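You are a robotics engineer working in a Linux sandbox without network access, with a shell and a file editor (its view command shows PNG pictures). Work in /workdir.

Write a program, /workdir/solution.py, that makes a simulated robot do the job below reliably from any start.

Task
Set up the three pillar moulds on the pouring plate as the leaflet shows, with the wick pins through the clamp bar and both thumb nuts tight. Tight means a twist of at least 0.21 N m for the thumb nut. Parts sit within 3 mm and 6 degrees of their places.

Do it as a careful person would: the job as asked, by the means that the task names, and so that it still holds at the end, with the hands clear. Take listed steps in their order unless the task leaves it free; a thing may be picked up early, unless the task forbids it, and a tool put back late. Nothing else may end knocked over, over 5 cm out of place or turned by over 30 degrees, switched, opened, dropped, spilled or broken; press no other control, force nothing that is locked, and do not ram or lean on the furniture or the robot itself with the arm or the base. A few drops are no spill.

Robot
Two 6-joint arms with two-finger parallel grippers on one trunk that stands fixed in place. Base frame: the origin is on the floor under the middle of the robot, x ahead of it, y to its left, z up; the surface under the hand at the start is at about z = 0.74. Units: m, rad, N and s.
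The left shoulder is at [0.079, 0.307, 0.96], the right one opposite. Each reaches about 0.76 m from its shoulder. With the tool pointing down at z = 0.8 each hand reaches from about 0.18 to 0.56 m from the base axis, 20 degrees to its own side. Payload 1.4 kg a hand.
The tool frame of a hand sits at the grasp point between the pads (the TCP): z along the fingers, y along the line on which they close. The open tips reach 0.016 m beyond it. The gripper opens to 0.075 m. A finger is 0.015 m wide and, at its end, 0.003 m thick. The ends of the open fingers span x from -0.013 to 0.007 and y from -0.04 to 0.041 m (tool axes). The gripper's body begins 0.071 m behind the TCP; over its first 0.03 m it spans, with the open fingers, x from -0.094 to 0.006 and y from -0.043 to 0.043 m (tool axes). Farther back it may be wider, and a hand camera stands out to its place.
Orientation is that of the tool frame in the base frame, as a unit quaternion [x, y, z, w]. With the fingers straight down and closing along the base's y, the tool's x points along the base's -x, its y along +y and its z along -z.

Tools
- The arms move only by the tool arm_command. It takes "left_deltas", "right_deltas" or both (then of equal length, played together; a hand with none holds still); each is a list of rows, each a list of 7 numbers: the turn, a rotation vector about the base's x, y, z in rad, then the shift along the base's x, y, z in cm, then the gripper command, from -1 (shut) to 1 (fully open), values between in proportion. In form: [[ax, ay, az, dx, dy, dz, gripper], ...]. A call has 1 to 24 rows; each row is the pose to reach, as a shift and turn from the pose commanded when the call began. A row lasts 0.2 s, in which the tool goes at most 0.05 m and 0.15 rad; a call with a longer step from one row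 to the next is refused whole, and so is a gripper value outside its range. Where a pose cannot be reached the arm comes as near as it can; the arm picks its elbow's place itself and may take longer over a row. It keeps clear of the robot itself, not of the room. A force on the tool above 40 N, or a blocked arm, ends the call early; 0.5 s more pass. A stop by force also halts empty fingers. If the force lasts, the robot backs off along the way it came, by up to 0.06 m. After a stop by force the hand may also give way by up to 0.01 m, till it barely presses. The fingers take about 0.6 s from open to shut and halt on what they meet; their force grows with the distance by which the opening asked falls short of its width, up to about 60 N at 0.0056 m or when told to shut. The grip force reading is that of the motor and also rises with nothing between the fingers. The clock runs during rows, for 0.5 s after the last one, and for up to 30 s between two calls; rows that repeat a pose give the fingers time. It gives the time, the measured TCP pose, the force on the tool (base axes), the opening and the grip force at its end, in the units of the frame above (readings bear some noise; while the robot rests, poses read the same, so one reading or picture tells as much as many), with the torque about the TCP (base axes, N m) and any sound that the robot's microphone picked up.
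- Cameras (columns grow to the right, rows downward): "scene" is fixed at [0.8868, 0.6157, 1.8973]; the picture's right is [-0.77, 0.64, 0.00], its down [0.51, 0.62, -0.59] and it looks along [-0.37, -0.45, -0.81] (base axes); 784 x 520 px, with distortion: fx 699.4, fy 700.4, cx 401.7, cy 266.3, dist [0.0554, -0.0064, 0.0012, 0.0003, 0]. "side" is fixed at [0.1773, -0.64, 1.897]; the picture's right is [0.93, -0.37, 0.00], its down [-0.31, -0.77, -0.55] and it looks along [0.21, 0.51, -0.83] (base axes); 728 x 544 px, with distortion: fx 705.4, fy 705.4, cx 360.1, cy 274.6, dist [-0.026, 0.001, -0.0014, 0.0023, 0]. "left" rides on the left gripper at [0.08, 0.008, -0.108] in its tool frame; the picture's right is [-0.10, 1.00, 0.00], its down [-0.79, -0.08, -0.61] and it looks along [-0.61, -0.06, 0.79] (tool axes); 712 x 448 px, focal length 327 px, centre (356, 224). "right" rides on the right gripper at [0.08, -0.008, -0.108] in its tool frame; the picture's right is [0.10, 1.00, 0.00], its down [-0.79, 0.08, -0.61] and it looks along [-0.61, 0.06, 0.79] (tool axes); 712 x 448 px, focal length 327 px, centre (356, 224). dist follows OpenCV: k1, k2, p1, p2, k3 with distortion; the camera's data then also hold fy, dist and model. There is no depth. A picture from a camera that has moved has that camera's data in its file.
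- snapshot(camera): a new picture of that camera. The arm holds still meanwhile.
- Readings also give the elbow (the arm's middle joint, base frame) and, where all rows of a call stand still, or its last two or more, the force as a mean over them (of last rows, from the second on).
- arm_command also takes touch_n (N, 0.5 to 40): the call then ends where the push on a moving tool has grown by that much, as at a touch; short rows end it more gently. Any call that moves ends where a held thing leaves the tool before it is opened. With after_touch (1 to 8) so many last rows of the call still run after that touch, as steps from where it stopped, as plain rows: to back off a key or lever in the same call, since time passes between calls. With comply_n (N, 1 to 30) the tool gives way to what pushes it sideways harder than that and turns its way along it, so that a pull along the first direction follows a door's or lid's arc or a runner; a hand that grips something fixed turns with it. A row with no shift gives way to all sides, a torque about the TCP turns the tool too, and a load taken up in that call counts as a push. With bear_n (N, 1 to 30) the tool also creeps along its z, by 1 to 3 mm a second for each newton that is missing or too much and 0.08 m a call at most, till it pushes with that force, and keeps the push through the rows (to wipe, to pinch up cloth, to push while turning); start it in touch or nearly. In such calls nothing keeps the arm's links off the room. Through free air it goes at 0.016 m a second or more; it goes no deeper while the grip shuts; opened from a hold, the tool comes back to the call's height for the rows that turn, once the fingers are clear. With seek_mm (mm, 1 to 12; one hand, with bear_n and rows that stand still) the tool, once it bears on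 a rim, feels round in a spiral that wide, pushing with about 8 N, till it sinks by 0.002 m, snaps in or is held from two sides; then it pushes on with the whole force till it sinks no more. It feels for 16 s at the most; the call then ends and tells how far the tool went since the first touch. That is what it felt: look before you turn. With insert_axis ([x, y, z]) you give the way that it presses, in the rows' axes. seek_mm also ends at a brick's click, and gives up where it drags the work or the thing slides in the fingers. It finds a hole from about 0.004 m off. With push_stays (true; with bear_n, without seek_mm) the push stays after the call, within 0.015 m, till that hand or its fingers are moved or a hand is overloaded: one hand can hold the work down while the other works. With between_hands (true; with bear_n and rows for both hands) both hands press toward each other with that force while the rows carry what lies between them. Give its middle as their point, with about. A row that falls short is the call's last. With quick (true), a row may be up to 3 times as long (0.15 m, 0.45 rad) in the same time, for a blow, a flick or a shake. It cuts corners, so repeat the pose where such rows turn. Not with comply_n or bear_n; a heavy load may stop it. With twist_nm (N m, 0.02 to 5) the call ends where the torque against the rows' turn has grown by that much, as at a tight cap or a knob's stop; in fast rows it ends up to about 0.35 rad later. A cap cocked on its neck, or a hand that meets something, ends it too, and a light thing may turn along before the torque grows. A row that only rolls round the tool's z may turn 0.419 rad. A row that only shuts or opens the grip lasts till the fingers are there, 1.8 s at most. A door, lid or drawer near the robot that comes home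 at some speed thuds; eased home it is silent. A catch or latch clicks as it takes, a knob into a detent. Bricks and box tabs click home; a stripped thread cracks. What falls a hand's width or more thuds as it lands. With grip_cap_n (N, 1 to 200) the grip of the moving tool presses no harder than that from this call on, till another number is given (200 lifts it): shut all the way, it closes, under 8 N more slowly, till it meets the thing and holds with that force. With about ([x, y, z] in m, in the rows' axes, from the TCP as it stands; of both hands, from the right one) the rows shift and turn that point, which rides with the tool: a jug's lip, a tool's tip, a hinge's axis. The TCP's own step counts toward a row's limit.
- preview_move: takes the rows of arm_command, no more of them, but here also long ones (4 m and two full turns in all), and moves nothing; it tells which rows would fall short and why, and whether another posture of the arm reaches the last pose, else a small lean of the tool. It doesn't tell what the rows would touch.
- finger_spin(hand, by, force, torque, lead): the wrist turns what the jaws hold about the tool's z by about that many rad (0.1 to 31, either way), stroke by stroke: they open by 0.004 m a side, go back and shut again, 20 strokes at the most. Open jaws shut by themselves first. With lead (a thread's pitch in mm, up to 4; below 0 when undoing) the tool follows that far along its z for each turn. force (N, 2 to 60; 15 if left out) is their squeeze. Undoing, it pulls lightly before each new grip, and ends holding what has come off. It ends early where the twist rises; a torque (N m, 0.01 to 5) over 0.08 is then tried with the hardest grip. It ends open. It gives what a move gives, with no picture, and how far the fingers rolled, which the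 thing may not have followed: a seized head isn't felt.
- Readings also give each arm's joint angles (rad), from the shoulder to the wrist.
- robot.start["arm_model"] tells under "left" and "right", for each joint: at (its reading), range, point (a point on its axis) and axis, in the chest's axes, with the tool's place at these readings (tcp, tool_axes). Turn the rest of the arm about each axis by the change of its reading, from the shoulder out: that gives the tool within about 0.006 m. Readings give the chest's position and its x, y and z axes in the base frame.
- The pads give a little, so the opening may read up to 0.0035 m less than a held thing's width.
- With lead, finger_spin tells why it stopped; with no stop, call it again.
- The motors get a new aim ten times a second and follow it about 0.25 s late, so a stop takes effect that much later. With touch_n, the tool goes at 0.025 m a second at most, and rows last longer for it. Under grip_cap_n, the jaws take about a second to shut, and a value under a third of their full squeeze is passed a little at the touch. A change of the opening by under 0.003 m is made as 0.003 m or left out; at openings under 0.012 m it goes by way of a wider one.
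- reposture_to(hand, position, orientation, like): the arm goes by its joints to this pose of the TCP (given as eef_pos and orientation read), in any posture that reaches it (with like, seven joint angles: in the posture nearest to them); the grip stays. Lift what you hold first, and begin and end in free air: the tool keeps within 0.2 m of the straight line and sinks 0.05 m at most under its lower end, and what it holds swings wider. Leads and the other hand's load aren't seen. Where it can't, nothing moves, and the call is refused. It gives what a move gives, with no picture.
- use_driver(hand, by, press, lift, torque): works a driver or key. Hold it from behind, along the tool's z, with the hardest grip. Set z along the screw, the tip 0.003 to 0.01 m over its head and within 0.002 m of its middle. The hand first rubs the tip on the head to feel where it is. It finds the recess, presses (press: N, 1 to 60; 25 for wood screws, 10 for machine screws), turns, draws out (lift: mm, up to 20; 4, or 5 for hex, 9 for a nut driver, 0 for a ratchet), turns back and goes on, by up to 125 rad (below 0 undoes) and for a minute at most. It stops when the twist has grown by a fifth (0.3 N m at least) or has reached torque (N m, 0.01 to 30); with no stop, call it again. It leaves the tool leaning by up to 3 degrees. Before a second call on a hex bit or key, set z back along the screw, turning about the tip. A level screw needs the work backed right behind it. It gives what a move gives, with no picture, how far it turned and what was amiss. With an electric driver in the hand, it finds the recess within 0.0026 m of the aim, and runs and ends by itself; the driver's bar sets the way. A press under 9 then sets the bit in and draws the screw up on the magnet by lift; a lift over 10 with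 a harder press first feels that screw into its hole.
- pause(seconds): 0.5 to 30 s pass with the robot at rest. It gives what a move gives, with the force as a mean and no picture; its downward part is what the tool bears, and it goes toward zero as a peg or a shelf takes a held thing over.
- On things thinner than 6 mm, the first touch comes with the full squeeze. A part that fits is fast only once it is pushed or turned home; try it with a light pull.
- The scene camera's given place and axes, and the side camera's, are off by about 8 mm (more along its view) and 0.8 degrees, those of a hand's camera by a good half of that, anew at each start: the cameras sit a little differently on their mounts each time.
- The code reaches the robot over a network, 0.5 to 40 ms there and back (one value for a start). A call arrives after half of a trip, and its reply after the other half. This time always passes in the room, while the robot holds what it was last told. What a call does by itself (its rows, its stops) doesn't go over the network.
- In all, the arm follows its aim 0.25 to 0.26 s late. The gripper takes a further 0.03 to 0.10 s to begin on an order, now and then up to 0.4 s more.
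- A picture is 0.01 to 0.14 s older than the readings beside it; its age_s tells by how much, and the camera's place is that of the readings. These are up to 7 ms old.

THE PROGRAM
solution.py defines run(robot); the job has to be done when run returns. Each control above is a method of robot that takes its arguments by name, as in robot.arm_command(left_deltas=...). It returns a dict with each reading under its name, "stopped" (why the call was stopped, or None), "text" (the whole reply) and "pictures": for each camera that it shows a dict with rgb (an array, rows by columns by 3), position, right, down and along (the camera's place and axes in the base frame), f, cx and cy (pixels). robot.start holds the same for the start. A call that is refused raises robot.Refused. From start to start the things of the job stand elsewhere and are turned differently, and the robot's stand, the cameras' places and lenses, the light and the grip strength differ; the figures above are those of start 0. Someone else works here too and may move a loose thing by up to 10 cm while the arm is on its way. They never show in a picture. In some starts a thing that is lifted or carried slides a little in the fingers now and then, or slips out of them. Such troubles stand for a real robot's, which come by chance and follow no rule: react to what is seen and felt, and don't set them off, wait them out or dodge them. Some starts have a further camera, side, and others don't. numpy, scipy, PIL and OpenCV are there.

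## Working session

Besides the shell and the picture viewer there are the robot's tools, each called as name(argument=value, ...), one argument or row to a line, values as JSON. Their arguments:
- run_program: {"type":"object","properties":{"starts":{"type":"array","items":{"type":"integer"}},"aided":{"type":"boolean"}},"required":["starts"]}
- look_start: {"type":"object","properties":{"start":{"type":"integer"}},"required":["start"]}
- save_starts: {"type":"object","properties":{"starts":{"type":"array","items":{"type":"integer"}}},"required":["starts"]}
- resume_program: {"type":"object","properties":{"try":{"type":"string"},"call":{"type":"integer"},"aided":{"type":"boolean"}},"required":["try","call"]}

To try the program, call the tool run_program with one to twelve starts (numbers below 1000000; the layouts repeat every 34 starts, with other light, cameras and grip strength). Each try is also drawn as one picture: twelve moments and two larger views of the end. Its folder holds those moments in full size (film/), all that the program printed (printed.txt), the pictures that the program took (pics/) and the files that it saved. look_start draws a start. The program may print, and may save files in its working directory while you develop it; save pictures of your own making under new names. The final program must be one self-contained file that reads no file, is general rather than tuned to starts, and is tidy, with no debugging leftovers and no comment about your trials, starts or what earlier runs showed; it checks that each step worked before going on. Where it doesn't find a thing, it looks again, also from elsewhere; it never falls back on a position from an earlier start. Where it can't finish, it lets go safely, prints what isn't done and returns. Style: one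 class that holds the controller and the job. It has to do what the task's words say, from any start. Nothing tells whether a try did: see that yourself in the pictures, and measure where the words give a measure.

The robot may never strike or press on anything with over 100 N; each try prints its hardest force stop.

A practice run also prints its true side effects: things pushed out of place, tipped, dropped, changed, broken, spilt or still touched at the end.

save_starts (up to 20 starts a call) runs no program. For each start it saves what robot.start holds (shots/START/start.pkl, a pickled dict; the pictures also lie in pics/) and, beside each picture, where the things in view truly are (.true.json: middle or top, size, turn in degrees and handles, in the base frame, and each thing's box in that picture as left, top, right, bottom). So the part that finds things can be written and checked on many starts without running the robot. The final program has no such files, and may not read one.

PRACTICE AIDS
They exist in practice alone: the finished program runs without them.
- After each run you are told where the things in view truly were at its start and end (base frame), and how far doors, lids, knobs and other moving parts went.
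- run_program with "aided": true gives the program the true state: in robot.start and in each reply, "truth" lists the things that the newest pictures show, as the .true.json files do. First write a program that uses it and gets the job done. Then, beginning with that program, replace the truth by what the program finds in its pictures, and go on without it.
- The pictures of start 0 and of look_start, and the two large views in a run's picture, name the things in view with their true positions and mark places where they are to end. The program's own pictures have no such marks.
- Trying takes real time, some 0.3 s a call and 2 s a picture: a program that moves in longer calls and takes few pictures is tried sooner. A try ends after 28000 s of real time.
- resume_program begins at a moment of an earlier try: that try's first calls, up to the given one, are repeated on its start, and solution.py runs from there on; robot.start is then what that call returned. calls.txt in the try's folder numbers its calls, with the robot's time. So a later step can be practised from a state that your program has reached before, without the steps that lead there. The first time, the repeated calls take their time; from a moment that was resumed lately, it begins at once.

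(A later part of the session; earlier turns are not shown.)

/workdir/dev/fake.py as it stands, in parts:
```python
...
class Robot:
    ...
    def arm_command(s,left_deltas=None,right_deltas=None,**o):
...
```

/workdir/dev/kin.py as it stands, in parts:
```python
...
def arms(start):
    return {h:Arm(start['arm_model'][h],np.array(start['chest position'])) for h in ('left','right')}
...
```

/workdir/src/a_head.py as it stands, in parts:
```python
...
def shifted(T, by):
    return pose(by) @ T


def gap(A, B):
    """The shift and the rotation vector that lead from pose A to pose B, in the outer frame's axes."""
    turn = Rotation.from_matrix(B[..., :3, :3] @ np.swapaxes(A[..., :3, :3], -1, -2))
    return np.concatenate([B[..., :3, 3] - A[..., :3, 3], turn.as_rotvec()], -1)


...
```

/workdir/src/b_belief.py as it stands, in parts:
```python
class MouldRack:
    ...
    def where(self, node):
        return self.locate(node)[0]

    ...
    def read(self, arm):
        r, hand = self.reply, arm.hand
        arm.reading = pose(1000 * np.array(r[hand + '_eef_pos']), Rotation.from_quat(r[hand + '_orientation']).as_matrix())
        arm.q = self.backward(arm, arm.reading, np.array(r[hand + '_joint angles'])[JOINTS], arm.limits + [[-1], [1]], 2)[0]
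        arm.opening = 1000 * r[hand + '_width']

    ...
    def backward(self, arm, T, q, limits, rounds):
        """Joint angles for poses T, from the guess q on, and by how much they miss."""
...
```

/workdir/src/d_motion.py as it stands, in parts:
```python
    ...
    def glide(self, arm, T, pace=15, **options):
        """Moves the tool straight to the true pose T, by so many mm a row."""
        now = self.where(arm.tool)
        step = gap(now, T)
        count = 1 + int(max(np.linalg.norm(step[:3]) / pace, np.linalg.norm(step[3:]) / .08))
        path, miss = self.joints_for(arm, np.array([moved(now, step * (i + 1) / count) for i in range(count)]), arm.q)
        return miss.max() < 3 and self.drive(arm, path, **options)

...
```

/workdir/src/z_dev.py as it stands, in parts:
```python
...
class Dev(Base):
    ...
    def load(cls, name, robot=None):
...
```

```bash
cd /workdir; cat src/z_dev.py; cat dev/mk.sh dev/x2.py dev/x3.py dev/ed1.py; cat dev/fake.py; tail -50 /tmp/fake_all.txt
```

```text
import time, pickle, os, traceback
np.set_printoptions(precision=2, suppress=True, linewidth=220)
NM = lambda n: n.replace(' mould', '').replace('pouring ', '').replace('nylon ', '')
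Base = MouldRack


class Dev(Base):
    calls = 0

    def __init__(self, robot):
        super().__init__(robot)
        self.note(robot.start)

    def note(self, r):
        self.now = r.get('truth') or []

    def command(self, arm, aims, **k):
        self.calls += 1
        try:
            return super().command(arm, aims, **k)
        finally:
            ex = {a: b for a, b in self.reply.items() if 'reach' in a or 'sound' in a}
            if self.reply['stopped'] or ex:
                print('   !', self.calls, self.reply['time_s'], self.reply['stopped'], ex, self.where(arm.tool)[:3, 3].round(), round(arm.opening, 1))

    def look(self, arm):
        t0 = time.process_time()
        r = self.robot.snapshot(camera=arm.hand)
        self.calls += 1
        self.note(r)
        if os.path.exists('/workdir/dev/dump'):
            self.dump(f'lk_{self.calls}.pkl', hand=arm.hand, picture=r['pictures'][arm.hand], truth=self.now)
        real, self.robot = self.robot, Record(snapshot=lambda camera: r)
        C0 = self.where(arm.camera)
        L0 = arm.load and arm.load.T
        things = list(self.things)
        try:
            view = super().look(arm)
        finally:
            self.robot = real
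        d = gap(C0, self.where(arm.camera))
        slid = '' if arm.load is None else f' slid {gap(L0, arm.load.T)[:3].round(1)} {(gap(L0, arm.load.T)[3:] / DEG).round(1)}'
        print(f"  look {self.calls} {arm.hand} t={self.reply['time_s']}{'' if view.aligned else ' UNALIGNED'}", d[:3].round(1), (d[3:] / DEG).round(1),
              ' '.join(f"{t.name[0]}{t.name.split()[-1][:2]}{t.score:.2f}" for t in things if t.score is not None), round(time.process_time() - t0, 1), slid)
        return view

    def adopt(self, view, finds):
        print('  finds', [(f.name, round(float(f.fit.score), 2), (self.where(view.arm.camera) @ f.seen)[:2, 3].round().tolist()) for f in sorted(finds, key=lambda f: -f.fit.score)], round(time.process_time()))
        super().adopt(view, finds)

    def forget(self, thing):
        print('  FORGET', thing.name, self.where(thing)[:3, 3].round(), thing.score)
        super().forget(thing)

    def compare(self, things=None):
        for t in things or self.things:
            W = self.where(t)
            c = put(W, t.shape.middle)[0]
            cands = [x for x in self.now if NM(x['name']) == t.name]
            if cands:
                x = min(cands, key=lambda x: np.linalg.norm(1000 * np.array(x['centre']) - c))
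                pl = [p for p in self.now if NM(p['name']) == 'plate']
                rel = pl and put(inv(pose([*(1000 * np.array(pl[0]['centre'][:2])), BOARD], yaw=heading(self.where(self.plate)))), 1000 * np.array([x['centre']]))[0].round(1)
                print('   cmp', t.name, c.round(1), (c - 1000 * np.array(x['centre'])).round(1), round(heading(W) / DEG, 1), x.get('yaw'), 'tilt', x.get('tilt'), 'rel', rel)

    def dump(self, name, **more):
        nodes = [t for t in self.nodes if hasattr(t, 'shape')]
        shapes = [t.shape for t in nodes]
        for t in nodes:
            t.shape = None if t.shape is self.kit[t.name] else t.shape
        d = {k: v for k, v in self.__dict__.items() if k not in ('robot', 'kit')}
        d['reply'] = {k: v for k, v in self.reply.items() if k != 'pictures'}
        pickle.dump({**d, **more}, open(name, 'wb'))
        for t, shape in zip(nodes, shapes):
            t.shape = shape

    def save(self, stage):
        self.stage = stage
        self.dump(f'ck_{self.calls}.pkl')
        print(f'CHECKPOINT stage {stage} call {self.calls} t={self.reply["time_s"]} cpu={time.process_time():.0f} clock={time.strftime("%H:%M:%S")}')

    @classmethod
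    def load(cls, name, robot=None):
        m = cls.__new__(cls)
        m.__dict__.update(pickle.load(open(name, 'rb')))
        m.robot, m.kit = robot, kit()
        for t in m.nodes:
            if hasattr(t, 'shape'):
                t.shape = t.shape or m.kit[t.name]
        return m

    @classmethod
    def start(cls, robot):
        if robot.start.get('time_s', 0) == 0 and 'arm_model' in robot.start:
            m = cls(robot)
            m.stage = 0
            return m
        return cls.load(open('/workdir/dev/resume.txt').read().strip(), robot)

    def settle(self, arm, T, points, *a):
        n = self.calls
        ok = super().settle(arm, T, points, *a)
        if not ok or self.calls - n > 3:
            print('  settle', ok, self.calls - n, (put(self.where(arm.tool), points) - put(T, points)).round(1).tolist(), 'sag', (1000 * arm.sag).round(), 'fr', (1000 * arm.friction).round())
        return ok

    def jaws(self, arm, opening, **k):
        super().jaws(arm, opening, **k)
        if opening == 0:
            print('  jaws', round(arm.opening, 1), self.reply[arm.hand + '_finger_force'])

    def grasp(self, thing, plan, **k):
        if plan.cost < np.inf:
            print(' grasp', thing.name, round(plan.cost, 1), plan.arm.hand, round(np.arccos(-plan.link[2, 2]) / DEG))
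        super().grasp(thing, plan, **k)

    def short_of(self, thing, seat):
        off = super().short_of(thing, seat)
        print('    off', off[:3].round(1), (off[3:] / DEG).round(1), [self.reply[h + '_ft_force'] for h in HANDS if self.arms[h].load is thing])
        return off

    def release(self, arm, *a):
        thing = arm.load
        try:
            super().release(arm, *a)
        finally:
            self.compare([thing])

    def twist_felt(self, arm, nut):
        tq = super().twist_felt(arm, nut)
        print(f'    twist {tq:.2f} yaw {heading(self.where(arm.tool)) / DEG:.0f} h {nut.T[2, 3] - CLAMPED:.1f}', self.reply[arm.hand + '_ft_force'], round(arm.opening, 1),
              [(x['centre'][2], x.get('yaw')) for x in self.now if x['name'][-3:] == 'nut'])
        return tq

    def swing(self, point):
        s = super().swing(point)
        print(' swing', s.arm.hand, round(s.value, 1), (s.yaws[[0, -1]] / DEG).round(), round(np.arccos(-s.link[2, 2]) / DEG))
        return s

    def attempt(self, step):
        def logged():
            try:
                return step()
            except Exception as e:
                print(' TROUBLE', self.calls, self.reply['time_s'], repr(e))
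                print('   truth', [(NM(x['name']), x['centre'], x.get('tilt')) for x in self.now])
                self.dump(f'tr_{self.calls}.pkl')
                raise
        return super().attempt(logged)

    def go(self, last=99):
        for i, (name, step) in enumerate(self.steps()):
            if self.stage <= i <= last:
                print('STEP', i, name)
                trouble = self.attempt(step)
                if trouble:
                    print('FAILED', name, trouble)
                    break
                self.save(i + 1)
        print('let go', self.attempt(self.let_go), self.reply['time_s'])
#!/bin/bash
# usage: mk.sh experiment-file
cd /workdir; cat src/[a-y]_*.py src/z_dev.py $1 > solution.py; python3 -c "import ast;ast.parse(open('/workdir/solution.py').read())"


def run(robot):
    Dev.start(robot).go()


def run(robot):
    Dev.start(robot).go(4)
import re
def sub(f, a, b, n=1):
    s=open(f).read(); assert s.count(a)>=1, (f,a); open(f,'w').write(s.replace(a,b) if n==0 else s.replace(a,b,n))
if __name__=='__main__':
    H='src/a_head.py'
    sub(H,"NEEDED = {","""CLAMPED = 130.                          # the height of a tight nut over the board
# height: of the seat, entry: above it, where the part meets its guide, over: from where it comes down,
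# force: that pushes it home, short: how far it may stay above the seat, aside: from where the seat is first seen
SEATS = {name: Record(**dict(zip(('height', 'entry', 'over', 'force', 'short', 'aside'), numbers))) for name, numbers in dict(
    seal=(12, 5, 22, 7, 2, 0), pin=(24, 8, 25, 7, 2, 0), tube=(24, 8, 118, 10, 2, 0), bar=(109, 33.5, 48, 7, 2, -45),
    collar=(121, 21.5, 38, 0, 3, 0), nut=(135, 7.5, 25, 6, 5.8, 0)).items()}
NEEDED = {""")
    sub(H,"STEP = 7.5 * DEG                        # by how much a nut is turned in a row\n",
        "STEP, FINE = 7.5 * DEG, 4 * DEG         # by how much a loose and a snug nut are turned in a row\nSNUG, TIGHT = .15, .33                  # torques in N m, the second with a margin for the joints' friction\n")
    sub(H,"def pose(place","""def require(condition, trouble):
    if not condition:
        raise RuntimeError(trouble)


def seen(thing):
    return thing.score is not None and thing.score > GOOD


def pose(place""")
    sub(H,"def flats(sides)","""def upright(T):
    \"\"\"The pose of a part that stands on the board under T.\"\"\"
    return pose([*T[:2, 3], BOARD], yaw=heading(T))


def flats(sides)""")
    B='src/b_belief.py'
    sub(B,"        self.plate = self.site = None\n","        self.plate = self.site = None\n        self.lost, self.strayed = [], set()\n")
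    sub(B,"""        self.things.append(self.add_node(T, None, self.resting(30, 20), name=name, shape=self.kit[name], placed=False))
        return self.things[-1]
""","""        self.things.append(self.add_node(T, None, self.resting(30, 20), name=name, shape=self.kit[name], score=None,
                                         placed=False, astray=False, snug=False))
        return self.things[-1]

    def forget(self, thing):
        \"\"\"Marks a thing that has left its place to be searched for.\"\"\"
        W = self.where(thing)
        if thing is self.plate:
            self.reset(thing, upright(W), None, self.resting(3, 3))
            thing.astray = True
        else:
            self.things = [t for t in self.things if t is not thing]
            self.lost.append(W[:3, 3])
        self.strayed.add(thing.name)
""")
    sub(B,"grip=OPEN, load=None,","grip=OPEN, load=None, held=0.,")
    V='src/c_vision.py'
    sub(V,"""                thing.score = self.measure(view, thing, self.slack(thing))
""","""                thing.score = self.measure(view, thing, self.slack(thing))
                if thing.score is None or thing.score > GOOD or thing.placed or thing is self.plate:
                    continue
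                if thing.parent is not None:
                    thing.score = self.measure(view, thing, 12 * self.slack(thing) + spread(0, 2, 2, 0))
                elif thing.score < GOOD / 2 and thing.name not in self.strayed:
                    self.forget(thing)
""")
    sub(V,"""    def vacant(self, points, margin=8):""","""    def vacant(self, points, margin=8, skip=None):""")
    sub(V,"""            if thing.parent is None:
                faces""","""            if thing.parent is None and thing is not skip:
                faces""")
    sub(V,"self.add_thing(find.name, pose([*W[:2, 3], BOARD], yaw=heading(W))))","self.add_thing(find.name, upright(W)))")
    sub(V,"            arm.grip = OPEN\n","            arm.grip = OPEN if arm.load is None else arm.grip\n")
    sub(V,"""        raise RuntimeError('the pouring plate is not to be seen')
""","""        raise RuntimeError('the pouring plate is not to be seen')

    def find_plate_again(self):
        if self.peer(self.where(self.plate)[:3, 3]) and not seen(self.plate):
            rack = [t for t in self.things if t is self.plate or t.parent is self.plate]
            self.things = [t for t in self.things if not any(t is part for part in rack)]
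            try:
                self.plate = self.find_plate(30)
            finally:
                self.things += [t for t in rack if t.parent is not None or t is self.plate]
            for thing in rack:
                thing.parent = thing.parent and self.plate
        self.plate.astray = False
""")
    sub(V,"""    def find_plate(self):
        yaws = np.r_[-102:-77:3, 78:103:3] * DEG
""","""    def find_plate(self, askew=12):
        \"\"\"Searches for the plate, which lies across the robot's way give or take so many degrees.\"\"\"
        yaws = np.add.outer([-90, 90], np.arange(-askew, askew + 1, 3)).ravel() * DEG
""")
    M='src/d_motion.py'
    sub(M,"""    def call(self, tool, **arguments):
        self.reply = getattr(self.robot, tool)(**arguments)
        for arm in self.arms.values():
            self.read(arm)
""","""    def command(self, arm, aims, **options):
        \"\"\"One call with commanded poses as its rows. Returns whether the arm got through them all.\"\"\"
        steps = gap(arm.aim, aims)
        rows = np.c_[steps[:, 3:], steps[:, :3] / 10, np.full(len(steps), 2 * arm.grip / OPEN - 1)]
        self.reply = self.robot.arm_command(**{arm.hand + '_deltas': rows.tolist()}, **options)
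        for each in self.arms.values():
            self.read(each)
        stop = self.reply['stopped'] or ''
        through = not stop and not any('reach' in key for key in self.reply)
        arm.aim = aims[-1] if through else arm.reading
        for each in self.arms.values():
            if each.load is not None and (each.opening < .6 * each.held or each is arm and 'left the tool' in stop):
                thing, each.load = each.load, None
                self.forget(thing)
                raise RuntimeError(f'the {thing.name} slipped out of the fingers')
        require(not stop or 'torque grew' in stop, f'the {arm.hand} arm was stopped')
        return through
""")
    s=open(M).read(); i=s.index("    def play(self"); j=s.index("    def drive(self")
    s=s[:i]+'''    def play(self, arm, aims, **options):
        """Plays commanded poses, in as many rows and calls as they take."""
        rows, last = [], arm.aim
        for aim in aims:
            step = gap(last, aim)
            count = 1 + int(max(np.linalg.norm(step[:3]) / 48, np.linalg.norm(step[3:]) / .145) / (3 if 'quick' in options else 1))
            rows += [moved(last, step * (i + 1) / count) for i in range(count)]
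            last = aim
        return all(self.command(arm, chunk, **options) for chunk in np.array_split(np.array(rows), (len(rows) + 23) // 24))

'''+s[j:]
    open(M,'w').write(s)
    P='src/e_plan.py'
    sub(P,"link, price = grip(shape, tilt, along), 2 * tilt + abs(along) / 50","link = pose(yaw=np.pi / 2 * (thing is self.plate)) @ grip(shape, tilt, along)\n                price = 2 * tilt + abs(along) / 50")
    J='src/f_job.py'
    sub(J,"        arm.load = thing\n\n    def lift","        arm.load, arm.held = thing, arm.opening\n\n    def lift")
    sub(J,"""        if not seen(thing) and thing is not arm.load and not thing.placed:
""","""        if not seen(thing) and not thing.placed:
""")
    sub(J,"""        self.sight(arm, thing)
        arm.grip = min(shape.width + 18, OPEN)
        self.glide(arm, target(16))
        self.sight(arm, thing)
""","""        self.sight(arm, thing)
        require(not self.lost, 'something has been moved')
        arm.grip = min(shape.width + 18, OPEN)
        self.glide(arm, target(16))
        self.sight(arm, thing)
""")
    sub(J,"""            rise = np.clip(BOARD + SEATS[arm.load.name.split()[-1]].height + SEATS[arm.load.name.split()[-1]].over - W[2, 3], 5, 120)
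""","""            way = SEATS[arm.load.name.split()[-1]]
            rise = np.clip(BOARD + way.height + way.over - W[2, 3], 5, 120)
""")
    sub(J,"""        def sight_both():
            self.sight(arm, thing)
""","""        def sight_both():
            self.look(arm)
""")
    sub(J,"""        self.release(arm, seat, self.plate, spread(.5, way.short / 3, .5, 1))
""","""        above = pose([0, 0, max(self.short_of(thing, seat)[2] - 1.5, 0)])
        self.release(arm, seat @ above, self.plate, spread(.5, way.short / 3, .5, 1))
""")
    sub(J,"""        self.reset(thing, pose(seat[:3, 3], yaw=heading(thing.T)), self.plate, spread(.2, .05, .05, .5))
        thing.placed, thing.snug = True, False
""","""        height = thing.T[2, 3] if name == 'thumb nut' else seat[2, 3]
        self.reset(thing, pose([*seat[:2, 3], height], yaw=heading(thing.T)), self.plate, spread(.2, .05, .05, .5))
        thing.placed = True
""")
"""Offline smoke test: perfect kinematics, no pictures."""
import sys,json,glob; sys.path.insert(0,'/workdir/dev')
from t2 import layout
exec(''.join(open(f).read() for f in sorted(glob.glob('/workdir/src/[a-z]_*.py'))))
import collections,inspect
names=collections.Counter(l.split('def ')[1].split('(')[0] for f in sorted(glob.glob('/workdir/src/[b-y]_*.py')) for l in open(f) if l.startswith('    def '))
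assert max(names.values())==1,names.most_common(2)
FRICTION*=0; STIFFNESS=STIFFNESS*1e9
class Robot:
    class Refused(Exception): pass
    def __init__(s,start): s.start=start; s.r={k:v for k,v in start.items() if k!='pictures'}; s.r['stopped']=None; s.n=0; s.low=99
    def arm_command(s,left_deltas=None,right_deltas=None,**o):
        m=s.m; hand='left' if left_deltas else 'right'; arm=m.arms[hand]; rows=np.array(left_deltas or right_deltas)
        assert len(rows)<=24 and np.abs(rows[:,6]).max()<=1
        P=np.array([moved(arm.aim,np.r_[10*r[3:6],r[:3]]) for r in rows]); st=gap(np.r_[[arm.aim],P[:-1]],P); k=3 if o.get('quick') else 1
        assert np.linalg.norm(st[:,:3],axis=1).max()<=50*k and np.linalg.norm(st[:,3:],axis=1).max()<=.15*k
        q=arm.q
        for T in P: q,miss=m.backward(arm,T,q,arm.limits,8)
        r=s.r=dict(s.r); T=m.forward(arm,q)[0]
        r[hand+'_eef_pos']=T[:3,3]/1000; r[hand+'_orientation']=Rotation.from_matrix(T[:3,:3]).as_quat(); j=np.zeros(7); j[JOINTS]=q; r[hand+'_joint angles']=j
        w=(rows[-1,6]+1)/2*OPEN; r[hand+'_wrist_torque']=[0,0,0]; r[hand+'_ft_force']=[0,0,0]
        if w<1:
            p=put(T,PAD[None])[0]; t=arm.load or min(m.things,key=lambda t:np.linalg.norm(m.where(t)[:3,3]+[0,0,t.shape.tips+4]-p)); w=t.shape.width-.5
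            if t.placed and t.name=='thumb nut':
                t.T[2,3]+=gap(arm.reading,T)[5]*1.25/2/np.pi; r[hand+'_wrist_torque']=[0,0,max(0,(130.2-t.T[2,3])*2)]
                if 'twist_nm' in o and t.T[2,3]<130.1: t.T[2,3]=130.1; r['stopped']='the torque grew'
                else: r['stopped']=None
        else: r['stopped']=None
        r[hand+'_width']=w/1000; r['time_s']=round(r['time_s']+.2*len(rows)+.5,1); s.n+=1
        return r
class Fake(Base):
    def look(s,arm):
        for t in s.things: t.score=.7
        return Record(aligned=True)
    def survey(s): pass
    def grasp(s,t,p,**k):
        s.log.append(f"{t.name[0]}{t.name.split()[-1][0]}{p.arm.hand[0].upper()}{np.arccos(-p.link[2,2])/DEG:.0f}" if p.cost<np.inf else 'INF'); super().grasp(t,p,**k)
    def swing(s,p):
        w=super().swing(p); s.log.append(f"~{w.arm.hand[0].upper()}{np.arccos(-w.link[2,2])/DEG:.0f}/{np.ptp(w.yaws)/DEG:.0f}"); return w
    def attempt(s,step):
        def logged():
            try: return step()
            except RuntimeError as e: s.log.append(f'<<{e}>>'); raise
        return super().attempt(logged)
def world(k,cls=Fake):
    s0=pickle.load(open(f'/workdir/shots/{k}/start.pkl','rb'))
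    tr=sum((json.load(open(f))['things'] for f in glob.glob(f'/workdir/shots/{k}/pics/*.true.json')),[])
    r=Robot(s0); m=r.m=cls(r); m.log=[]
    for n,T in layout(tr):
        if n=='board': continue
        if n=='clamp bar':
            b=[t for t in tr if t['name']==n]
            if b: T=pose([*(1000*np.array(b[0]['centre'][:2])),751],yaw=b[0]['yaw']*DEG)
        t=m.add_thing(NM(n),T)
    m.plate=m.things[0]; m.site=m.where(m.plate)
    return m
if __name__=='__main__':
  for k in [int(a) for a in sys.argv[1:]] or range(34):
    m=world(k); t0=time.time(); m.run()
    print(k,m.site[:2,3].round(),'pull',round(np.linalg.norm((m.site-m.where(m.plate))[:2,3])),'calls',m.robot.n,'t',m.reply['time_s'],'cpu',round(time.time()-t0),' '.join(m.log),flush=True)
0 [514.  45.] pull 0 calls 331 t 632.5 cpu 34 hsL50 rsL20 ssL30 wpL10 wpL20 wpL30 htL40 rtR40 stR30 cbL30 ccL50 ccR20 tnR50 tnR20 ~L10/150 ~R30/120 ~L10/150 ~R30/120 ~L10/150
1 [558. 180.] pull 48 calls 333 t 616.7 cpu 40 ppL10 hsL0 rsL0 ssL20 wpL10 wpL30 wpL20 htL10 rtL40 stL30 cbL0 ccL30 ccL20 tnL40 tnR30 ~L10/150 ~L30/120 ~L10/150 ~L30/120 ~L10/150
2 [509. 180.] pull 0 calls 327 t 605.1 cpu 25 hsL0 rsL0 ssL10 wpL20 wpL10 wpL20 htL10 rtL40 stL30 cbL0 ccL30 ccL20 tnL40 tnR30 ~L10/150 ~L30/120 ~L10/150 ~L30/120 ~L10/150
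3 [417. 254.] pull 0 calls 319 t 598.9 cpu 26 hsL0 rsL0 ssL0 wpL10 wpL0 wpL0 htL0 rtL10 stL0 cbL0 ccL0 ccL0 tnL10 tnL20 ~L0/150 ~L0/150 ~L0/150 ~L0/150 ~L0/150
4 [504. 202.] pull 0 calls 325 t 606.9 cpu 25 hsL0 rsL0 ssL10 wpL20 wpL10 wpL20 htL10 rtL30 stL20 cbL0 ccL20 ccL20 tnL30 tnR40 ~L10/150 ~L20/120 ~L10/150 ~L20/120 ~L10/150
5 [560. 183.] pull 48 calls 333 t 609.3 cpu 24 ppL10 hsL0 rsL0 ssL20 wpL10 wpL30 wpL20 htL10 rtL40 stL30 cbL20 ccL30 ccL20 tnL40 tnR30 ~L10/150 ~L30/120 ~L10/150 ~L30/120 ~L10/150
Stopped, as the clamp bar is out of reach. Not done: clamp bar on; collar on the left stud; collar on the right stud; thumb nut on the left stud; thumb nut on the right stud; left nut run down; right nut run down; left nut tight; right nut tight; left nut checked
6 [551. 145.] pull 12 calls 142 t 243.4 cpu 67 ppL10 hsL50 rsL10 ssL20 wpL10 wpL30 wpL20 htL40 rtL50 stL30 <<the clamp bar is out of reach>> <<the clamp bar is out of reach>> <<the clamp bar is out of reach>> <<the clamp bar is out of reach>> <<the clamp bar is out of reach>> <<the clamp bar is out of reach>>
7 [458.  67.] pull 0 calls 332 t 658.8 cpu 19 hsL0 rsL0 ssL10 wpL10 wpL10 wpL20 htL20 rtR30 stR30 cbL10 ccL40 ccR10 tnL50 tnR20 ~L0/150 ~R10/150 ~L0/150 ~R10/150 ~L0/150
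8 [507. 189.] pull 0 calls 326 t 604.8 cpu 20 hsL0 rsL0 ssL10 wpL20 wpL10 wpL20 htL10 rtL30 stL20 cbL0 ccL20 ccL20 tnL30 tnR30 ~L10/150 ~L30/120 ~L10/150 ~L30/120 ~L10/150
9 [456.  97.] pull 0 calls 340 t 664.8 cpu 20 hsL0 rsL0 ssL10 wpL10 wpL0 wpL20 htL20 rtR40 stR30 cbL10 ccL30 ccR20 tnL40 tnR20 ~L0/150 ~R20/120 ~L0/150 ~R20/120 ~L0/150
Stopped, as the clamp bar is out of reach. Not done: clamp bar on; collar on the left stud; collar on the right stud; thumb nut on the left stud; thumb nut on the right stud; left nut run down; right nut run down; left nut tight; right nut tight; left nut checked
10 [557. 148.] pull 12 calls 141 t 241.7 cpu 66 ppL20 hsL50 rsL10 ssL20 wpL20 wpL30 wpL20 htL40 rtL50 stL30 <<the clamp bar is out of reach>> <<the clamp bar is out of reach>> <<the clamp bar is out of reach>> <<the clamp bar is out of reach>> <<the clamp bar is out of reach>> <<the clamp bar is out of reach>>
11 [413. 242.] pull 0 calls 321 t 596.1 cpu 22 hsL0 rsL0 ssL0 wpL10 wpL0 wpL0 htL0 rtL10 stL0 cbL0 ccL0 ccL0 tnL10 tnL20 ~L0/150 ~L0/150 ~L0/150 ~L0/150 ~L0/150
12 [410. 125.] pull 0 calls 328 t 637.8 cpu 28 hsL0 rsL0 ssL0 wpL0 wpL0 wpL0 htL0 rtL30 stL20 cbL0 ccL20 ccL20 tnL30 tnR20 ~L0/150 ~R10/150 ~L0/150 ~R10/150 ~L0/150
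13 [408. 230.] pull 0 calls 319 t 594.9 cpu 22 hsL0 rsL0 ssL0 wpL0 wpL0 wpL0 htL0 rtL10 stL0 cbL0 ccL0 ccL0 tnL10 tnL20 ~L0/150 ~L0/150 ~L0/150 ~L0/150 ~L0/150
14 [563.  41.] pull 0 calls 370 t 681.8 cpu 23 hsL50 rsL30 ssL40 wpL30 wpL30 wpL40 htL40 rtR40 stR40 cbL50 ccL50 ccR30 tnR40 tnL30 tnR30 ~L30/120 ~R30/90 ~L30/120 ~R30/90 ~L30/120
15 [565. 198.] pull 64 calls 335 t 618.9 cpu 26 ppL10 hsL0 rsL0 ssL30 wpL20 wpL10 wpL30 htL10 rtL40 stL30 cbL0 ccL30 ccL20 tnL40 tnR30 ~L10/150 ~L20/120 ~L10/150 ~L20/120 ~L10/150
16 [552. 281.] pull 48 calls 342 t 627.2 cpu 28 cbL0 ppL10 hsL0 rsL0 ssL30 wpL20 wpL30 wpL10 htL10 rtL30 stL20 cbL0 ccL20 ccL20 tnL30 tnL40 ~L10/150 ~L20/120 ~L10/150 ~L10/150 ~L10/150
17 [553. 275.] pull 48 calls 341 t 625.7 cpu 38 cbL0 ppL10 hsL0 rsL0 ssL30 wpL20 wpL40 wpL10 htL10 rtL30 stL20 cbL0 ccL20 ccL20 tnL30 tnL40 ~L10/150 ~L20/120 ~L10/150 ~L10/150 ~L10/150
18 [510. 275.] pull 12 calls 335 t 632.1 cpu 25 cbL0 ppL10 hsL0 rsL0 ssL20 wpL10 wpL30 wpL10 htL10 rtL20 stL20 cbL0 ccL10 ccL20 tnL20 tnL30 ~L10/150 ~L10/150 ~L10/150 ~L10/150 ~L10/150
19 [500. 187.] pull 0 calls 326 t 604.8 cpu 20 hsL0 rsL0 ssL10 wpL20 wpL10 wpL20 htL10 rtL30 stL20 cbL0 ccL20 ccL20 tnL30 tnR30 ~L10/150 ~L30/120 ~L10/150 ~L30/120 ~L10/150
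```

```bash
cd /workdir; tail -16 /tmp/fake_all.txt | cut -c1-230; ls runs | tail; grep -h "   !" runs/030_*/printed.txt | head; grep -h "   !" runs/02*/printed.txt | cut -c1-250 | head -30
```

```text
8 [507. 189.] pull 0 calls 326 t 604.8 cpu 20 hsL0 rsL0 ssL10 wpL20 wpL10 wpL20 htL10 rtL30 stL20 cbL0 ccL20 ccL20 tnL30 tnR30 ~L10/150 ~L30/120 ~L10/150 ~L30/120 ~L10/150
9 [456.  97.] pull 0 calls 340 t 664.8 cpu 20 hsL0 rsL0 ssL10 wpL10 wpL0 wpL20 htL20 rtR40 stR30 cbL10 ccL30 ccR20 tnL40 tnR20 ~L0/150 ~R20/120 ~L0/150 ~R20/120 ~L0/150
Stopped, as the clamp bar is out of reach. Not done: clamp bar on; collar on the left stud; collar on the right stud; thumb nut on the left stud; thumb nut on the right stud; left nut run down; right nut run down; left nut tight; 
10 [557. 148.] pull 12 calls 141 t 241.7 cpu 66 ppL20 hsL50 rsL10 ssL20 wpL20 wpL30 wpL20 htL40 rtL50 stL30 <<the clamp bar is out of reach>> <<the clamp bar is out of reach>> <<the clamp bar is out of reach>> <<the clamp bar is o
11 [413. 242.] pull 0 calls 321 t 596.1 cpu 22 hsL0 rsL0 ssL0 wpL10 wpL0 wpL0 htL0 rtL10 stL0 cbL0 ccL0 ccL0 tnL10 tnL20 ~L0/150 ~L0/150 ~L0/150 ~L0/150 ~L0/150
12 [410. 125.] pull 0 calls 328 t 637.8 cpu 28 hsL0 rsL0 ssL0 wpL0 wpL0 wpL0 htL0 rtL30 stL20 cbL0 ccL20 ccL20 tnL30 tnR20 ~L0/150 ~R10/150 ~L0/150 ~R10/150 ~L0/150
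13 [408. 230.] pull 0 calls 319 t 594.9 cpu 22 hsL0 rsL0 ssL0 wpL0 wpL0 wpL0 htL0 rtL10 stL0 cbL0 ccL0 ccL0 tnL10 tnL20 ~L0/150 ~L0/150 ~L0/150 ~L0/150 ~L0/150
14 [563.  41.] pull 0 calls 370 t 681.8 cpu 23 hsL50 rsL30 ssL40 wpL30 wpL30 wpL40 htL40 rtR40 stR40 cbL50 ccL50 ccR30 tnR40 tnL30 tnR30 ~L30/120 ~R30/90 ~L30/120 ~R30/90 ~L30/120
15 [565. 198.] pull 64 calls 335 t 618.9 cpu 26 ppL10 hsL0 rsL0 ssL30 wpL20 wpL10 wpL30 htL10 rtL40 stL30 cbL0 ccL30 ccL20 tnL40 tnR30 ~L10/150 ~L20/120 ~L10/150 ~L20/120 ~L10/150
16 [552. 281.] pull 48 calls 342 t 627.2 cpu 28 cbL0 ppL10 hsL0 rsL0 ssL30 wpL20 wpL30 wpL10 htL10 rtL30 stL20 cbL0 ccL20 ccL20 tnL30 tnL40 ~L10/150 ~L20/120 ~L10/150 ~L10/150 ~L10/150
17 [553. 275.] pull 48 calls 341 t 625.7 cpu 38 cbL0 ppL10 hsL0 rsL0 ssL30 wpL20 wpL40 wpL10 htL10 rtL30 stL20 cbL0 ccL20 ccL20 tnL30 tnL40 ~L10/150 ~L20/120 ~L10/150 ~L10/150 ~L10/150
18 [510. 275.] pull 12 calls 335 t 632.1 cpu 25 cbL0 ppL10 hsL0 rsL0 ssL20 wpL10 wpL30 wpL10 htL10 rtL20 stL20 cbL0 ccL10 ccL20 tnL20 tnL30 ~L10/150 ~L10/150 ~L10/150 ~L10/150 ~L10/150
19 [500. 187.] pull 0 calls 326 t 604.8 cpu 20 hsL0 rsL0 ssL10 wpL20 wpL10 wpL20 htL10 rtL30 stL20 cbL0 ccL20 ccL20 tnL30 tnR30 ~L10/150 ~L30/120 ~L10/150 ~L30/120 ~L10/150
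20 [465. 139.] pull 0 calls 327 t 623.5 cpu 22 hsL0 rsL0 ssL10 wpL10 wpL0 wpL0 htL10 rtL30 stL20 cbL0 ccL20 ccL20 tnL30 tnR20 ~L0/150 ~L20/120 ~L0/150 ~L20/120 ~L0/150
21 [455. 129.] pull 0 calls 334 t 638.4 cpu 22 hsL0 rsL0 ssL10 wpL10 wpL0 wpL0 htL10 rtL30 stL20 cbL10 ccL30 ccL20 tnL40 tnR20 ~L0/150 ~R20/120 ~L0/150 ~R20/120 ~L0/150
22 [458. 139.] pull 0 calls 325 t 606.1 cpu 21 hsL0 rsL0 ssL10 wpL10 wpL0 wpL0 htL10 rtL30 stL20 cbL0 ccL20 ccL20 tnL30 tnR20 ~L0/150 ~L20/120 ~L0/150 ~L20/120 ~L0/150
025_start21
026_start21
027_start21
028_start21
029_start0
029_start23
029_start5
030_start0
030_start23
030_start5
   ! 130 230.7 None {'left hand out of reach, approached as far as the arm can': "row 1 (row 1: the arm can't take that pose from this posture; short by 0.0 m and 0.052 rad)"} [505. 301. 793.] 47.4
   ! 339 arm_command None {'right hand out of reach, approached as far as the arm can': "row 1 (row 1: the arm would meet the robot's body; short by 0.008 m and 0.017 rad)"}
   ! 701 arm_command stopped in row 4 (right hand): the torque grew by the amount asked; the commanded pose is now the measured one {}
   ! 742 arm_command stopped in row 2 (right hand): the torque grew by the amount asked; the commanded pose is now the measured one {}
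   ! 764 arm_command stopped in row 2 (left hand): the torque grew by the amount asked; the commanded pose is now the measured one {}
   ! 775 arm_command stopped in row 1 (left hand): the held thing left the tool; the commanded pose is now the measured one {}
```

```bash
cd /workdir; grep -v "^   truth" runs/030_start23/printed.txt | cut -c1-220 | sed -n 1,110p
```

```text
STEP 0 parts found
  look 3 left t=9.8 [0. 0. 0.] [0. 0. 0.]  0.0 
  finds [('plate', 0.68, [570.0, 281.0]), ('plate', 0.68, [569.0, 281.0]), ('plate', 0.54, [561.0, 281.0])] 5
  look 5 left t=16.2 [-5.2 -4.9 -0.3] [-0.4  0.   1.9] ppl0.68 0.2 
  finds [('clamp bar', 0.74, [435.0, 270.0]), ('clamp bar', 0.74, [435.0, 270.0]), ('round seal', 0.72, [407.0, 531.0]), ('hexagon tube', 0.71, [391.0, 71.0]), ('hexagon tube', 0.71, [391.0, 71.0]), ('clamp bar', 0.58, [
  look 7 left t=24.3 [-0.   0.2 -1. ] [-0.2  0.2  0.5] ppl0.64 0.2 
  finds [('square tube', 0.69, [492.0, 69.0]), ('square seal', 0.55, [599.0, 526.0])] 13
  look 9 left t=28.7 [-0.4 -0.2  0.3] [-0.1 -0.1  0.2] ppl0.65 0.1 
  finds [] 14
  look 11 left t=31.5 [ 0.1  0.9 -0.6] [-0.1  0.1  0.1] ppl0.63 sse0.56 0.2 
  finds [('wick pin', 0.69, [604.0, 617.0])] 16
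  look 13 left t=35.2 [-0.7 -1.1 -0.1] [-0.1  0.2  0.1] ppl0.68 sse0.57 wpi0.72 0.1 
  finds [] 18
  look 15 left t=39.5 [0.8 0.6 0.7] [ 0.  -0.3 -0.3] ppl0.65 sse0.55 wpi0.70 0.1 
  finds [('wick pin', 0.72, [506.0, 619.0]), ('wick pin', 0.7, [406.0, 622.0]), ('wick pin', 0.7, [506.0, 619.0]), ('wick pin', 0.7, [406.0, 622.0]), ('hexagon seal', 0.7, [503.0, 529.0]), ('hexagon seal', 0.66, [503.0, 
  look 17 left t=43.7 [ 0.3  0.9 -0.1] [-0.  -0.1  0.1] ppl0.65 rse0.68 wpi0.69 wpi0.73 hse0.68 0.2 
  finds [] 20
  look 19 left t=48.3 [ 0.1  0.1 -0. ] [ 0.2 -0.1  0.5] ppl0.68 cba0.75 rse0.71 wpi0.73 0.2 
  finds [] 21
  look 21 left t=52.4 [-0.4  0.8  0.5] [ 0.1  0.2 -0.2] ppl0.65 cba0.69 stu0.68 0.1 
  finds [('round tube', 0.71, [593.0, 68.0]), ('collar', 0.69, [456.0, -19.0])] 22
  look 23 left t=55.6 [-0.8  0.3 -0.2] [ 0.2 -0.1 -0.2] rtu0.72 0.1 
  finds [('thumb nut', 0.7, [596.0, -24.0])] 22
  look 28 right t=69.5 [-3.9  2.1  1.3] [-1.   0.1  0. ] ppl0.63 cba0.74 htu0.64 stu0.66 rtu0.61 cco0.66 0.5 
  finds [('collar', 0.68, [390.0, -19.0]), ('thumb nut', 0.64, [526.0, -23.0])] 23
CHECKPOINT stage 1 call 28 t=69.5 cpu=23 clock=23:05:10
STEP 1 plate within reach
 grasp clamp bar 1.4 left 0
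  look 33 left t=88.7 [-0.1 -0.7  0.1] [ 0.2 -0.1  0.2] ppl0.61 cba0.74 0.2 
  look 35 left t=90.5 [-0.2 -0.8 -0. ] [ 0.1 -0.1 -0.2] ppl0.61 cba0.74 0.2 
  jaws 21.4 32.5
  look 41 left t=105.1 [-0.1 -0.6  0.9] [-0.  -0.1  0.2] ppl0.63 cba0.74 0.2  slid [ 0.3  0.  -0.2] [0.  0.3 0.1]
  look 47 left t=112.8 [-0.   0.6 -0.7] [-0.1 -0.2  0.2] ppl0.64 cba0.70 0.4 
   cmp clamp bar [390.2 302.2 757.1] [-5.8  2.2  0.1] 88.9 88.0 tilt 0 rel [  -1.3 -169.1    6. ]
 grasp plate 0.4 left 10
  look 49 left t=118.4 [-1.1  1.  -1. ] [ 0.3 -0.1 -0.1] ppl0.63 sse0.57 rtu0.64 0.3 
  look 51 left t=120.3 [-0.3  0.7 -0.8] [ 0.1 -0.1 -0.1] ppl0.61 0.2 
  jaws 64.8 32.6
  look 63 left t=135.7 [-0.7 -0.5  0.4] [-0.2  0.  -0.2] ppl0.64 sse0.54 rtu0.71 0.5 
   cmp plate [502.4 299.7 822.3] [-6.6  4.7  0.3] -90.9 -91.0 tilt 0 rel [-0.  0. 71.]
CHECKPOINT stage 2 call 63 t=135.7 cpu=31 clock=23:06:27
STEP 2 hexagon seal at the hexagon pocket
 grasp hexagon seal 2.3 left 50
  look 65 left t=141.7 [0.2 0.3 2.3] [-0.1  0.1  0.1] ppl0.63 rse0.71 sse0.68 wpi0.71 wpi0.72 wpi0.71 hse0.69 0.3 
  look 67 left t=143.6 [-0.2 -0.  -0.2] [ 0.  -0.   0.1] ppl0.62 rse0.71 sse0.70 wpi0.70 wpi0.66 hse0.70 0.2 
  jaws 44.4 6.4
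 TROUBLE 70 147.8 RuntimeError('the grip on the hexagon seal failed')
 grasp hexagon seal 2.3 left 50
  look 73 left t=151.3 [-0.8  1.3 -0.2] [-0.1  0.2  0.2] ppl0.63 rse0.70 sse0.69 wpi0.70 wpi0.72 wpi0.70 hse0.71 0.3 
  look 75 left t=153.2 [ 1.  -1.4 -0.3] [ 0.  -0.1 -0.2] ppl0.64 rse0.71 sse0.69 wpi0.72 wpi0.67 hse0.68 0.2 
  settle True 4 [[-0.1, 0.6, -0.3]] sag [ 1. -1. -2.  2.  1. -0.] fr [3. 7. 3. 4. 4. 4.]
  jaws 44.0 6.4
 TROUBLE 81 159.6 RuntimeError('the grip on the hexagon seal failed')
 grasp hexagon seal 2.3 left 50
  look 84 left t=163.1 [-1.1  0.9  0.7] [-0.1  0.1  0.2] ppl0.64 rse0.68 sse0.69 wpi0.69 wpi0.71 wpi0.71 hse0.69 0.3 
  look 86 left t=165.0 [ 0.7 -0.7 -0.3] [ 0.1 -0.1 -0.2] ppl0.62 rse0.70 sse0.70 wpi0.72 wpi0.68 hse0.70 0.2 
  jaws 34.7 13.9
  look 92 left t=180.1 [-0.3  0.8  0. ] [-0.1 -0.   0.2] ppl0.57 sse0.65 wpi0.70 wpi0.70 hse0.56 0.3  slid [-0.9  0.  -0.1] [-0.   0.2  0. ]
  look 94 left t=181.8 [ 0.1  0.4 -0.1] [-0.1  0.  -0.1] ppl0.57 sse0.68 wpi0.66 wpi0.69 hse0.58 0.3  slid [-0.  -0.   0.1] [ 0. -0. -0.]
    off [-1.1 -1.3 -2.1] [ 0.  -0.1 -0.2] [[0.4, 0.0, 6.1]]
  look 100 left t=187.5 [0.2 0.2 1.5] [ 0.2 -0.1  0.1] ppl0.61 sse0.68 wpi0.67 wpi0.69 hse0.56 0.3  slid [ 0.  -0.   0.1] [ 0.   0.2 -0. ]
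    off [0.  0.1 0.3] [ 0.  -0.2 -0.2] [[0.4, 0.0, 6.1]]
    off [-6.6 -2.7 -7.5] [-0.5  1.5 -0.2] [[-2.6, -0.6, 17.7]]
  look 106 left t=194.6 [-0.6 -1.  -1.2] [-0.1  0.3 -0.1] ppl0.60 rse0.73 sse0.63 wpi0.68 wpi0.71 hse0.70 0.3 
   cmp hexagon seal [503.1 377.3 773.5] [-6.9  4.3  0.5] 29.4 -91.0 tilt 0 rel [-78.    0.1  22. ]
    off [ 0.2 -0.2  0.4] [ 0.1 -0.   0.1] []
CHECKPOINT stage 3 call 106 t=194.6 cpu=37 clock=23:07:39
STEP 3 round seal at the round pocket
 grasp round seal 0.3 left 0
  look 108 left t=199.7 [ 0.4 -1.  -0.6] [ 0.2 -0.2 -0.1] ppl0.63 rse0.70 wpi0.69 wpi0.71 hse0.71 0.2 
  look 110 left t=201.5 [0.2 0.2 0.5] [-0.1 -0.1  0. ] ppl0.56 cba0.58 rse0.69 wpi0.70 0.1 
  jaws 41.7 8.7
  look 116 left t=217.6 [ 0.   0.9 -1.1] [-0.   0.   0.2] ppl0.65 cba0.70 rse0.67 wpi0.73 hse0.64 0.4  slid [-0.8 -0.1  0.3] [-0.  -0.2 -0. ]
  look 118 left t=219.4 [-0.5 -0.2  0.3] [0. 0. 0.] ppl0.64 cba0.70 rse0.68 wpi0.73 hse0.64 0.3  slid [-0. -0.  0.] [-0. -0. -0.]
  settle True 8 [[-0.1, -0.6, -1.3], [-0.1, -0.6, -1.3]] sag [ 1. -2. -7.  4. -0. -0.] fr [2. 8. 2. 4. 4. 3.]
    off [ 1.2  2.1 -1.2] [ 0.3 -0.3  0.1] [[0.5, 1.6, 6.1]]
  look 129 left t=229.0 [-0.3 -1.   1. ] [-0.1 -0.  -0.1] ppl0.62 cba0.71 rse0.66 wpi0.73 0.3  slid [ 0.5 -0.   0.2] [0.  2.2 0.1]
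    off [ 1.3 -0.2 -0.4] [-1.8  0.7 -0.1] [[0.5, 1.6, 6.1]]
   ! 130 230.7 None {'left hand out of reach, approached as far as the arm can': "row 1 (row 1: the arm can't take that pose from this posture; short by 0.0 m and 0.052 rad)"} [505. 301. 793.] 47.4
    off [-1.1  0.4 -4.9] [-0.7 -1.3 -0.1] [[0.5, 0.0, 26.5]]
  look 135 left t=236.6 [-0.1 -0.  -1.1] [ 0.1  0.  -0. ] ppl0.66 cba0.67 rse0.70 wpi0.74 hse0.70 0.3 
   cmp round seal [502.1 300.  773.5] [-5.9  4.   0.5] 59.5 -71.0 tilt 1 rel [-1. -1. 22.]
    off [-0.5  0.9  0.3] [-0.5  0.  -0. ] []
CHECKPOINT stage 4 call 135 t=236.6 cpu=41 clock=23:08:33
STEP 4 square seal at the square pocket
 grasp square seal 1.8 left 30
  look 137 left t=242.6 [-0.1 -1.   0.4] [-0.1  0.1  0.1] sse0.71 wpi0.70 0.1 
  look 139 left t=244.3 [-1.   1.6 -0.5] [ 0.  -0.   0.1] sse0.69 wpi0.71 0.1 
  settle False 14 [[-5.3, -1.3, -13.6]] sag [ 23.  54. -60.  60.  -9.  11.] fr [ 4. 15. 12.  8.  5.  3.]
 TROUBLE 153 255.5 RuntimeError('the hand does not get round the square seal')
 grasp square seal 1.8 left 30
  FORGET square seal [603. 528. 751.] 0.24011679915665401
  look 156 left t=259.4 [ 1.1 -1.5 -0.1] [-0.1  0.  -0.2] ppl0.42 sse0.24 wpi0.70 0.1 
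  FORGET square seal [603. 528. 751.] 0.24011679915665401
 TROUBLE 156 259.4 RuntimeError('the square seal is not where it was')
  look 158 left t=262.4 [-1.6  0.2  0.4] [0.1 0.  0.2] ppl0.70 wpi0.71 wpi0.72 0.1 
  finds [('square seal', 0.7, [597.0, 519.0]), ('square seal', 0.7, [597.0, 519.0])] 43
 grasp square seal 1.7 left 30
  look 160 left t=265.6 [ 1.5 -1.1  0.1] [ 0.  -0.1 -0.2] ppl0.59 wpi0.67 wpi0.63 sse0.69 0.2 
  look 162 left t=267.2 [-1.   2.   0.2] [-0.  -0.   0.1] wpi0.67 sse0.29 0.2 
  FORGET square seal [597. 520. 751.] 0.28911943148009245
 TROUBLE 162 267.2 RuntimeError('the square seal is not where it was')
  look 165 left t=272.0 [-0.  -0.7 -0.4] [-0.  0. -0.] ppl0.69 wpi0.71 wpi0.73 0.1 
  finds [('square seal', 0.68, [607.0, 521.0]), ('square seal', 0.68, [607.0, 521.0])] 44
 grasp square seal 1.8 left 30
  look 167 left t=275.7 [ 1.1 -1.1  0.2] [-0.   0.  -0.2] ppl0.47 wpi0.69 sse0.70 0.1 
  look 169 left t=277.2 [-0.2  0.6  0.1] [0.  0.  0.1] wpi0.70 sse0.30 0.2 
  FORGET square seal [608. 521. 751.] 0.30129995716955466
 TROUBLE 169 277.2 RuntimeError('the square seal is not where it was')
  look 172 left t=284.9 [-1.4  0.1 -0.2] [-0. -0.  0.] ppl0.69 wpi0.71 wpi0.71 0.1 
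```

```bash
cd /workdir; ls runs/030_start23 | head -80 | tr '\n' ' '; sed -n 125,133p runs/030_start23/calls.txt | cut -c1-300
cat > dev/x4.py <<'EOF'


def run(robot):
    m = Dev.load('/workdir/runs/030_start23/lk_129.pkl', robot)
    arm = m.arms['left']
    def raw(rows, **k):
        r = robot.arm_command(left_deltas=rows, **k)
        m.reply = r; m.read(arm)
        print('RAW', {a: b for a, b in r.items() if 'reach' in a}, r['stopped'], r['left_ft_force'], 'aim-reading', gap(arm.reading, arm.aim)[:3], gap(arm.reading, arm.aim)[3:] * 1000, arm.opening)
    print('q', arm.q, 'qaim', m.backward(arm, arm.aim, arm.q, arm.limits + [[-1], [1]], 8)[0], 'limits', arm.limits)
    raw([[0, 0, 0, 0, 0, 0, -1]] * 2)
    raw([[0, 0, 0, 0, 0, 0, .26]] * 2)
    raw([[0, 0, 0, 0, 0, 0, .26]] * 2)
    arm.grip = 47
    arm.load = None
    m.glide(arm, shifted(m.where(arm.tool), [0, 0, 40]), free=False)
    print('after', gap(arm.reading, arm.aim)[:3], gap(arm.reading, arm.aim)[3:] * 1000, 'sag', arm.sag * 1000)
    T = shifted(arm.reading, [0, 0, 0])
    r = robot.reposture_to(hand='left', position=(T[:3, 3] / 1000).tolist(), orientation=Rotation.from_matrix(T[:3, :3]).as_quat().tolist(), like=m.reply['left_joint angles'])
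    print(r['text'])
    m.reply = r; m.read(arm); arm.aim = T
    print('repost', gap(arm.reading, arm.aim)[:3], gap(arm.reading, arm.aim)[3:] * 1000)
    for dz in (30, -20):
        G = shifted(m.where(arm.tool), [0, 0, dz])
        m.glide(arm, G, free=False)
        print('glide err', gap(m.where(arm.tool), G)[:3], gap(m.where(arm.tool), G)[3:] * 1000)
EOF
dev/mk.sh dev/x4.py
```

```text
calls.txt ck_106.pkl ck_135.pkl ck_28.pkl ck_63.pkl film film.png lk_100.pkl lk_106.pkl lk_108.pkl lk_11.pkl lk_110.pkl lk_116.pkl lk_118.pkl lk_129.pkl lk_13.pkl lk_135.pkl lk_137.pkl lk_139.pkl lk_15.pkl lk_156.pkl lk_158.pkl lk_160.pkl lk_162.pkl lk_165.pkl lk_167.pkl lk_169.pkl lk_17.pkl lk_172.pkl lk_174.pkl lk_176.pkl lk_19.pkl lk_193.pkl lk_195.pkl lk_21.pkl lk_23.pkl lk_28.pkl lk_3.pkl lk_33.pkl lk_35.pkl lk_41.pkl lk_47.pkl lk_49.pkl lk_5.pkl lk_51.pkl lk_63.pkl lk_65.pkl lk_67.pkl lk_7.pkl lk_73.pkl lk_75.pkl lk_84.pkl lk_86.pkl lk_9.pkl lk_92.pkl lk_94.pkl pics printed.txt solution.py tr_153.pkl tr_156.pkl tr_162.pkl tr_169.pkl tr_190.pkl tr_193.pkl tr_70.pkl tr_81.pkl 125 225.2 s arm_command
126 226.1 s arm_command
127 227.5 s arm_command
128 229.0 s arm_command
129 229.1 s snapshot
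130 230.7 s arm_command
131 232.3 s arm_command
132 233.2 s arm_command
133 234.7 s arm_command
```

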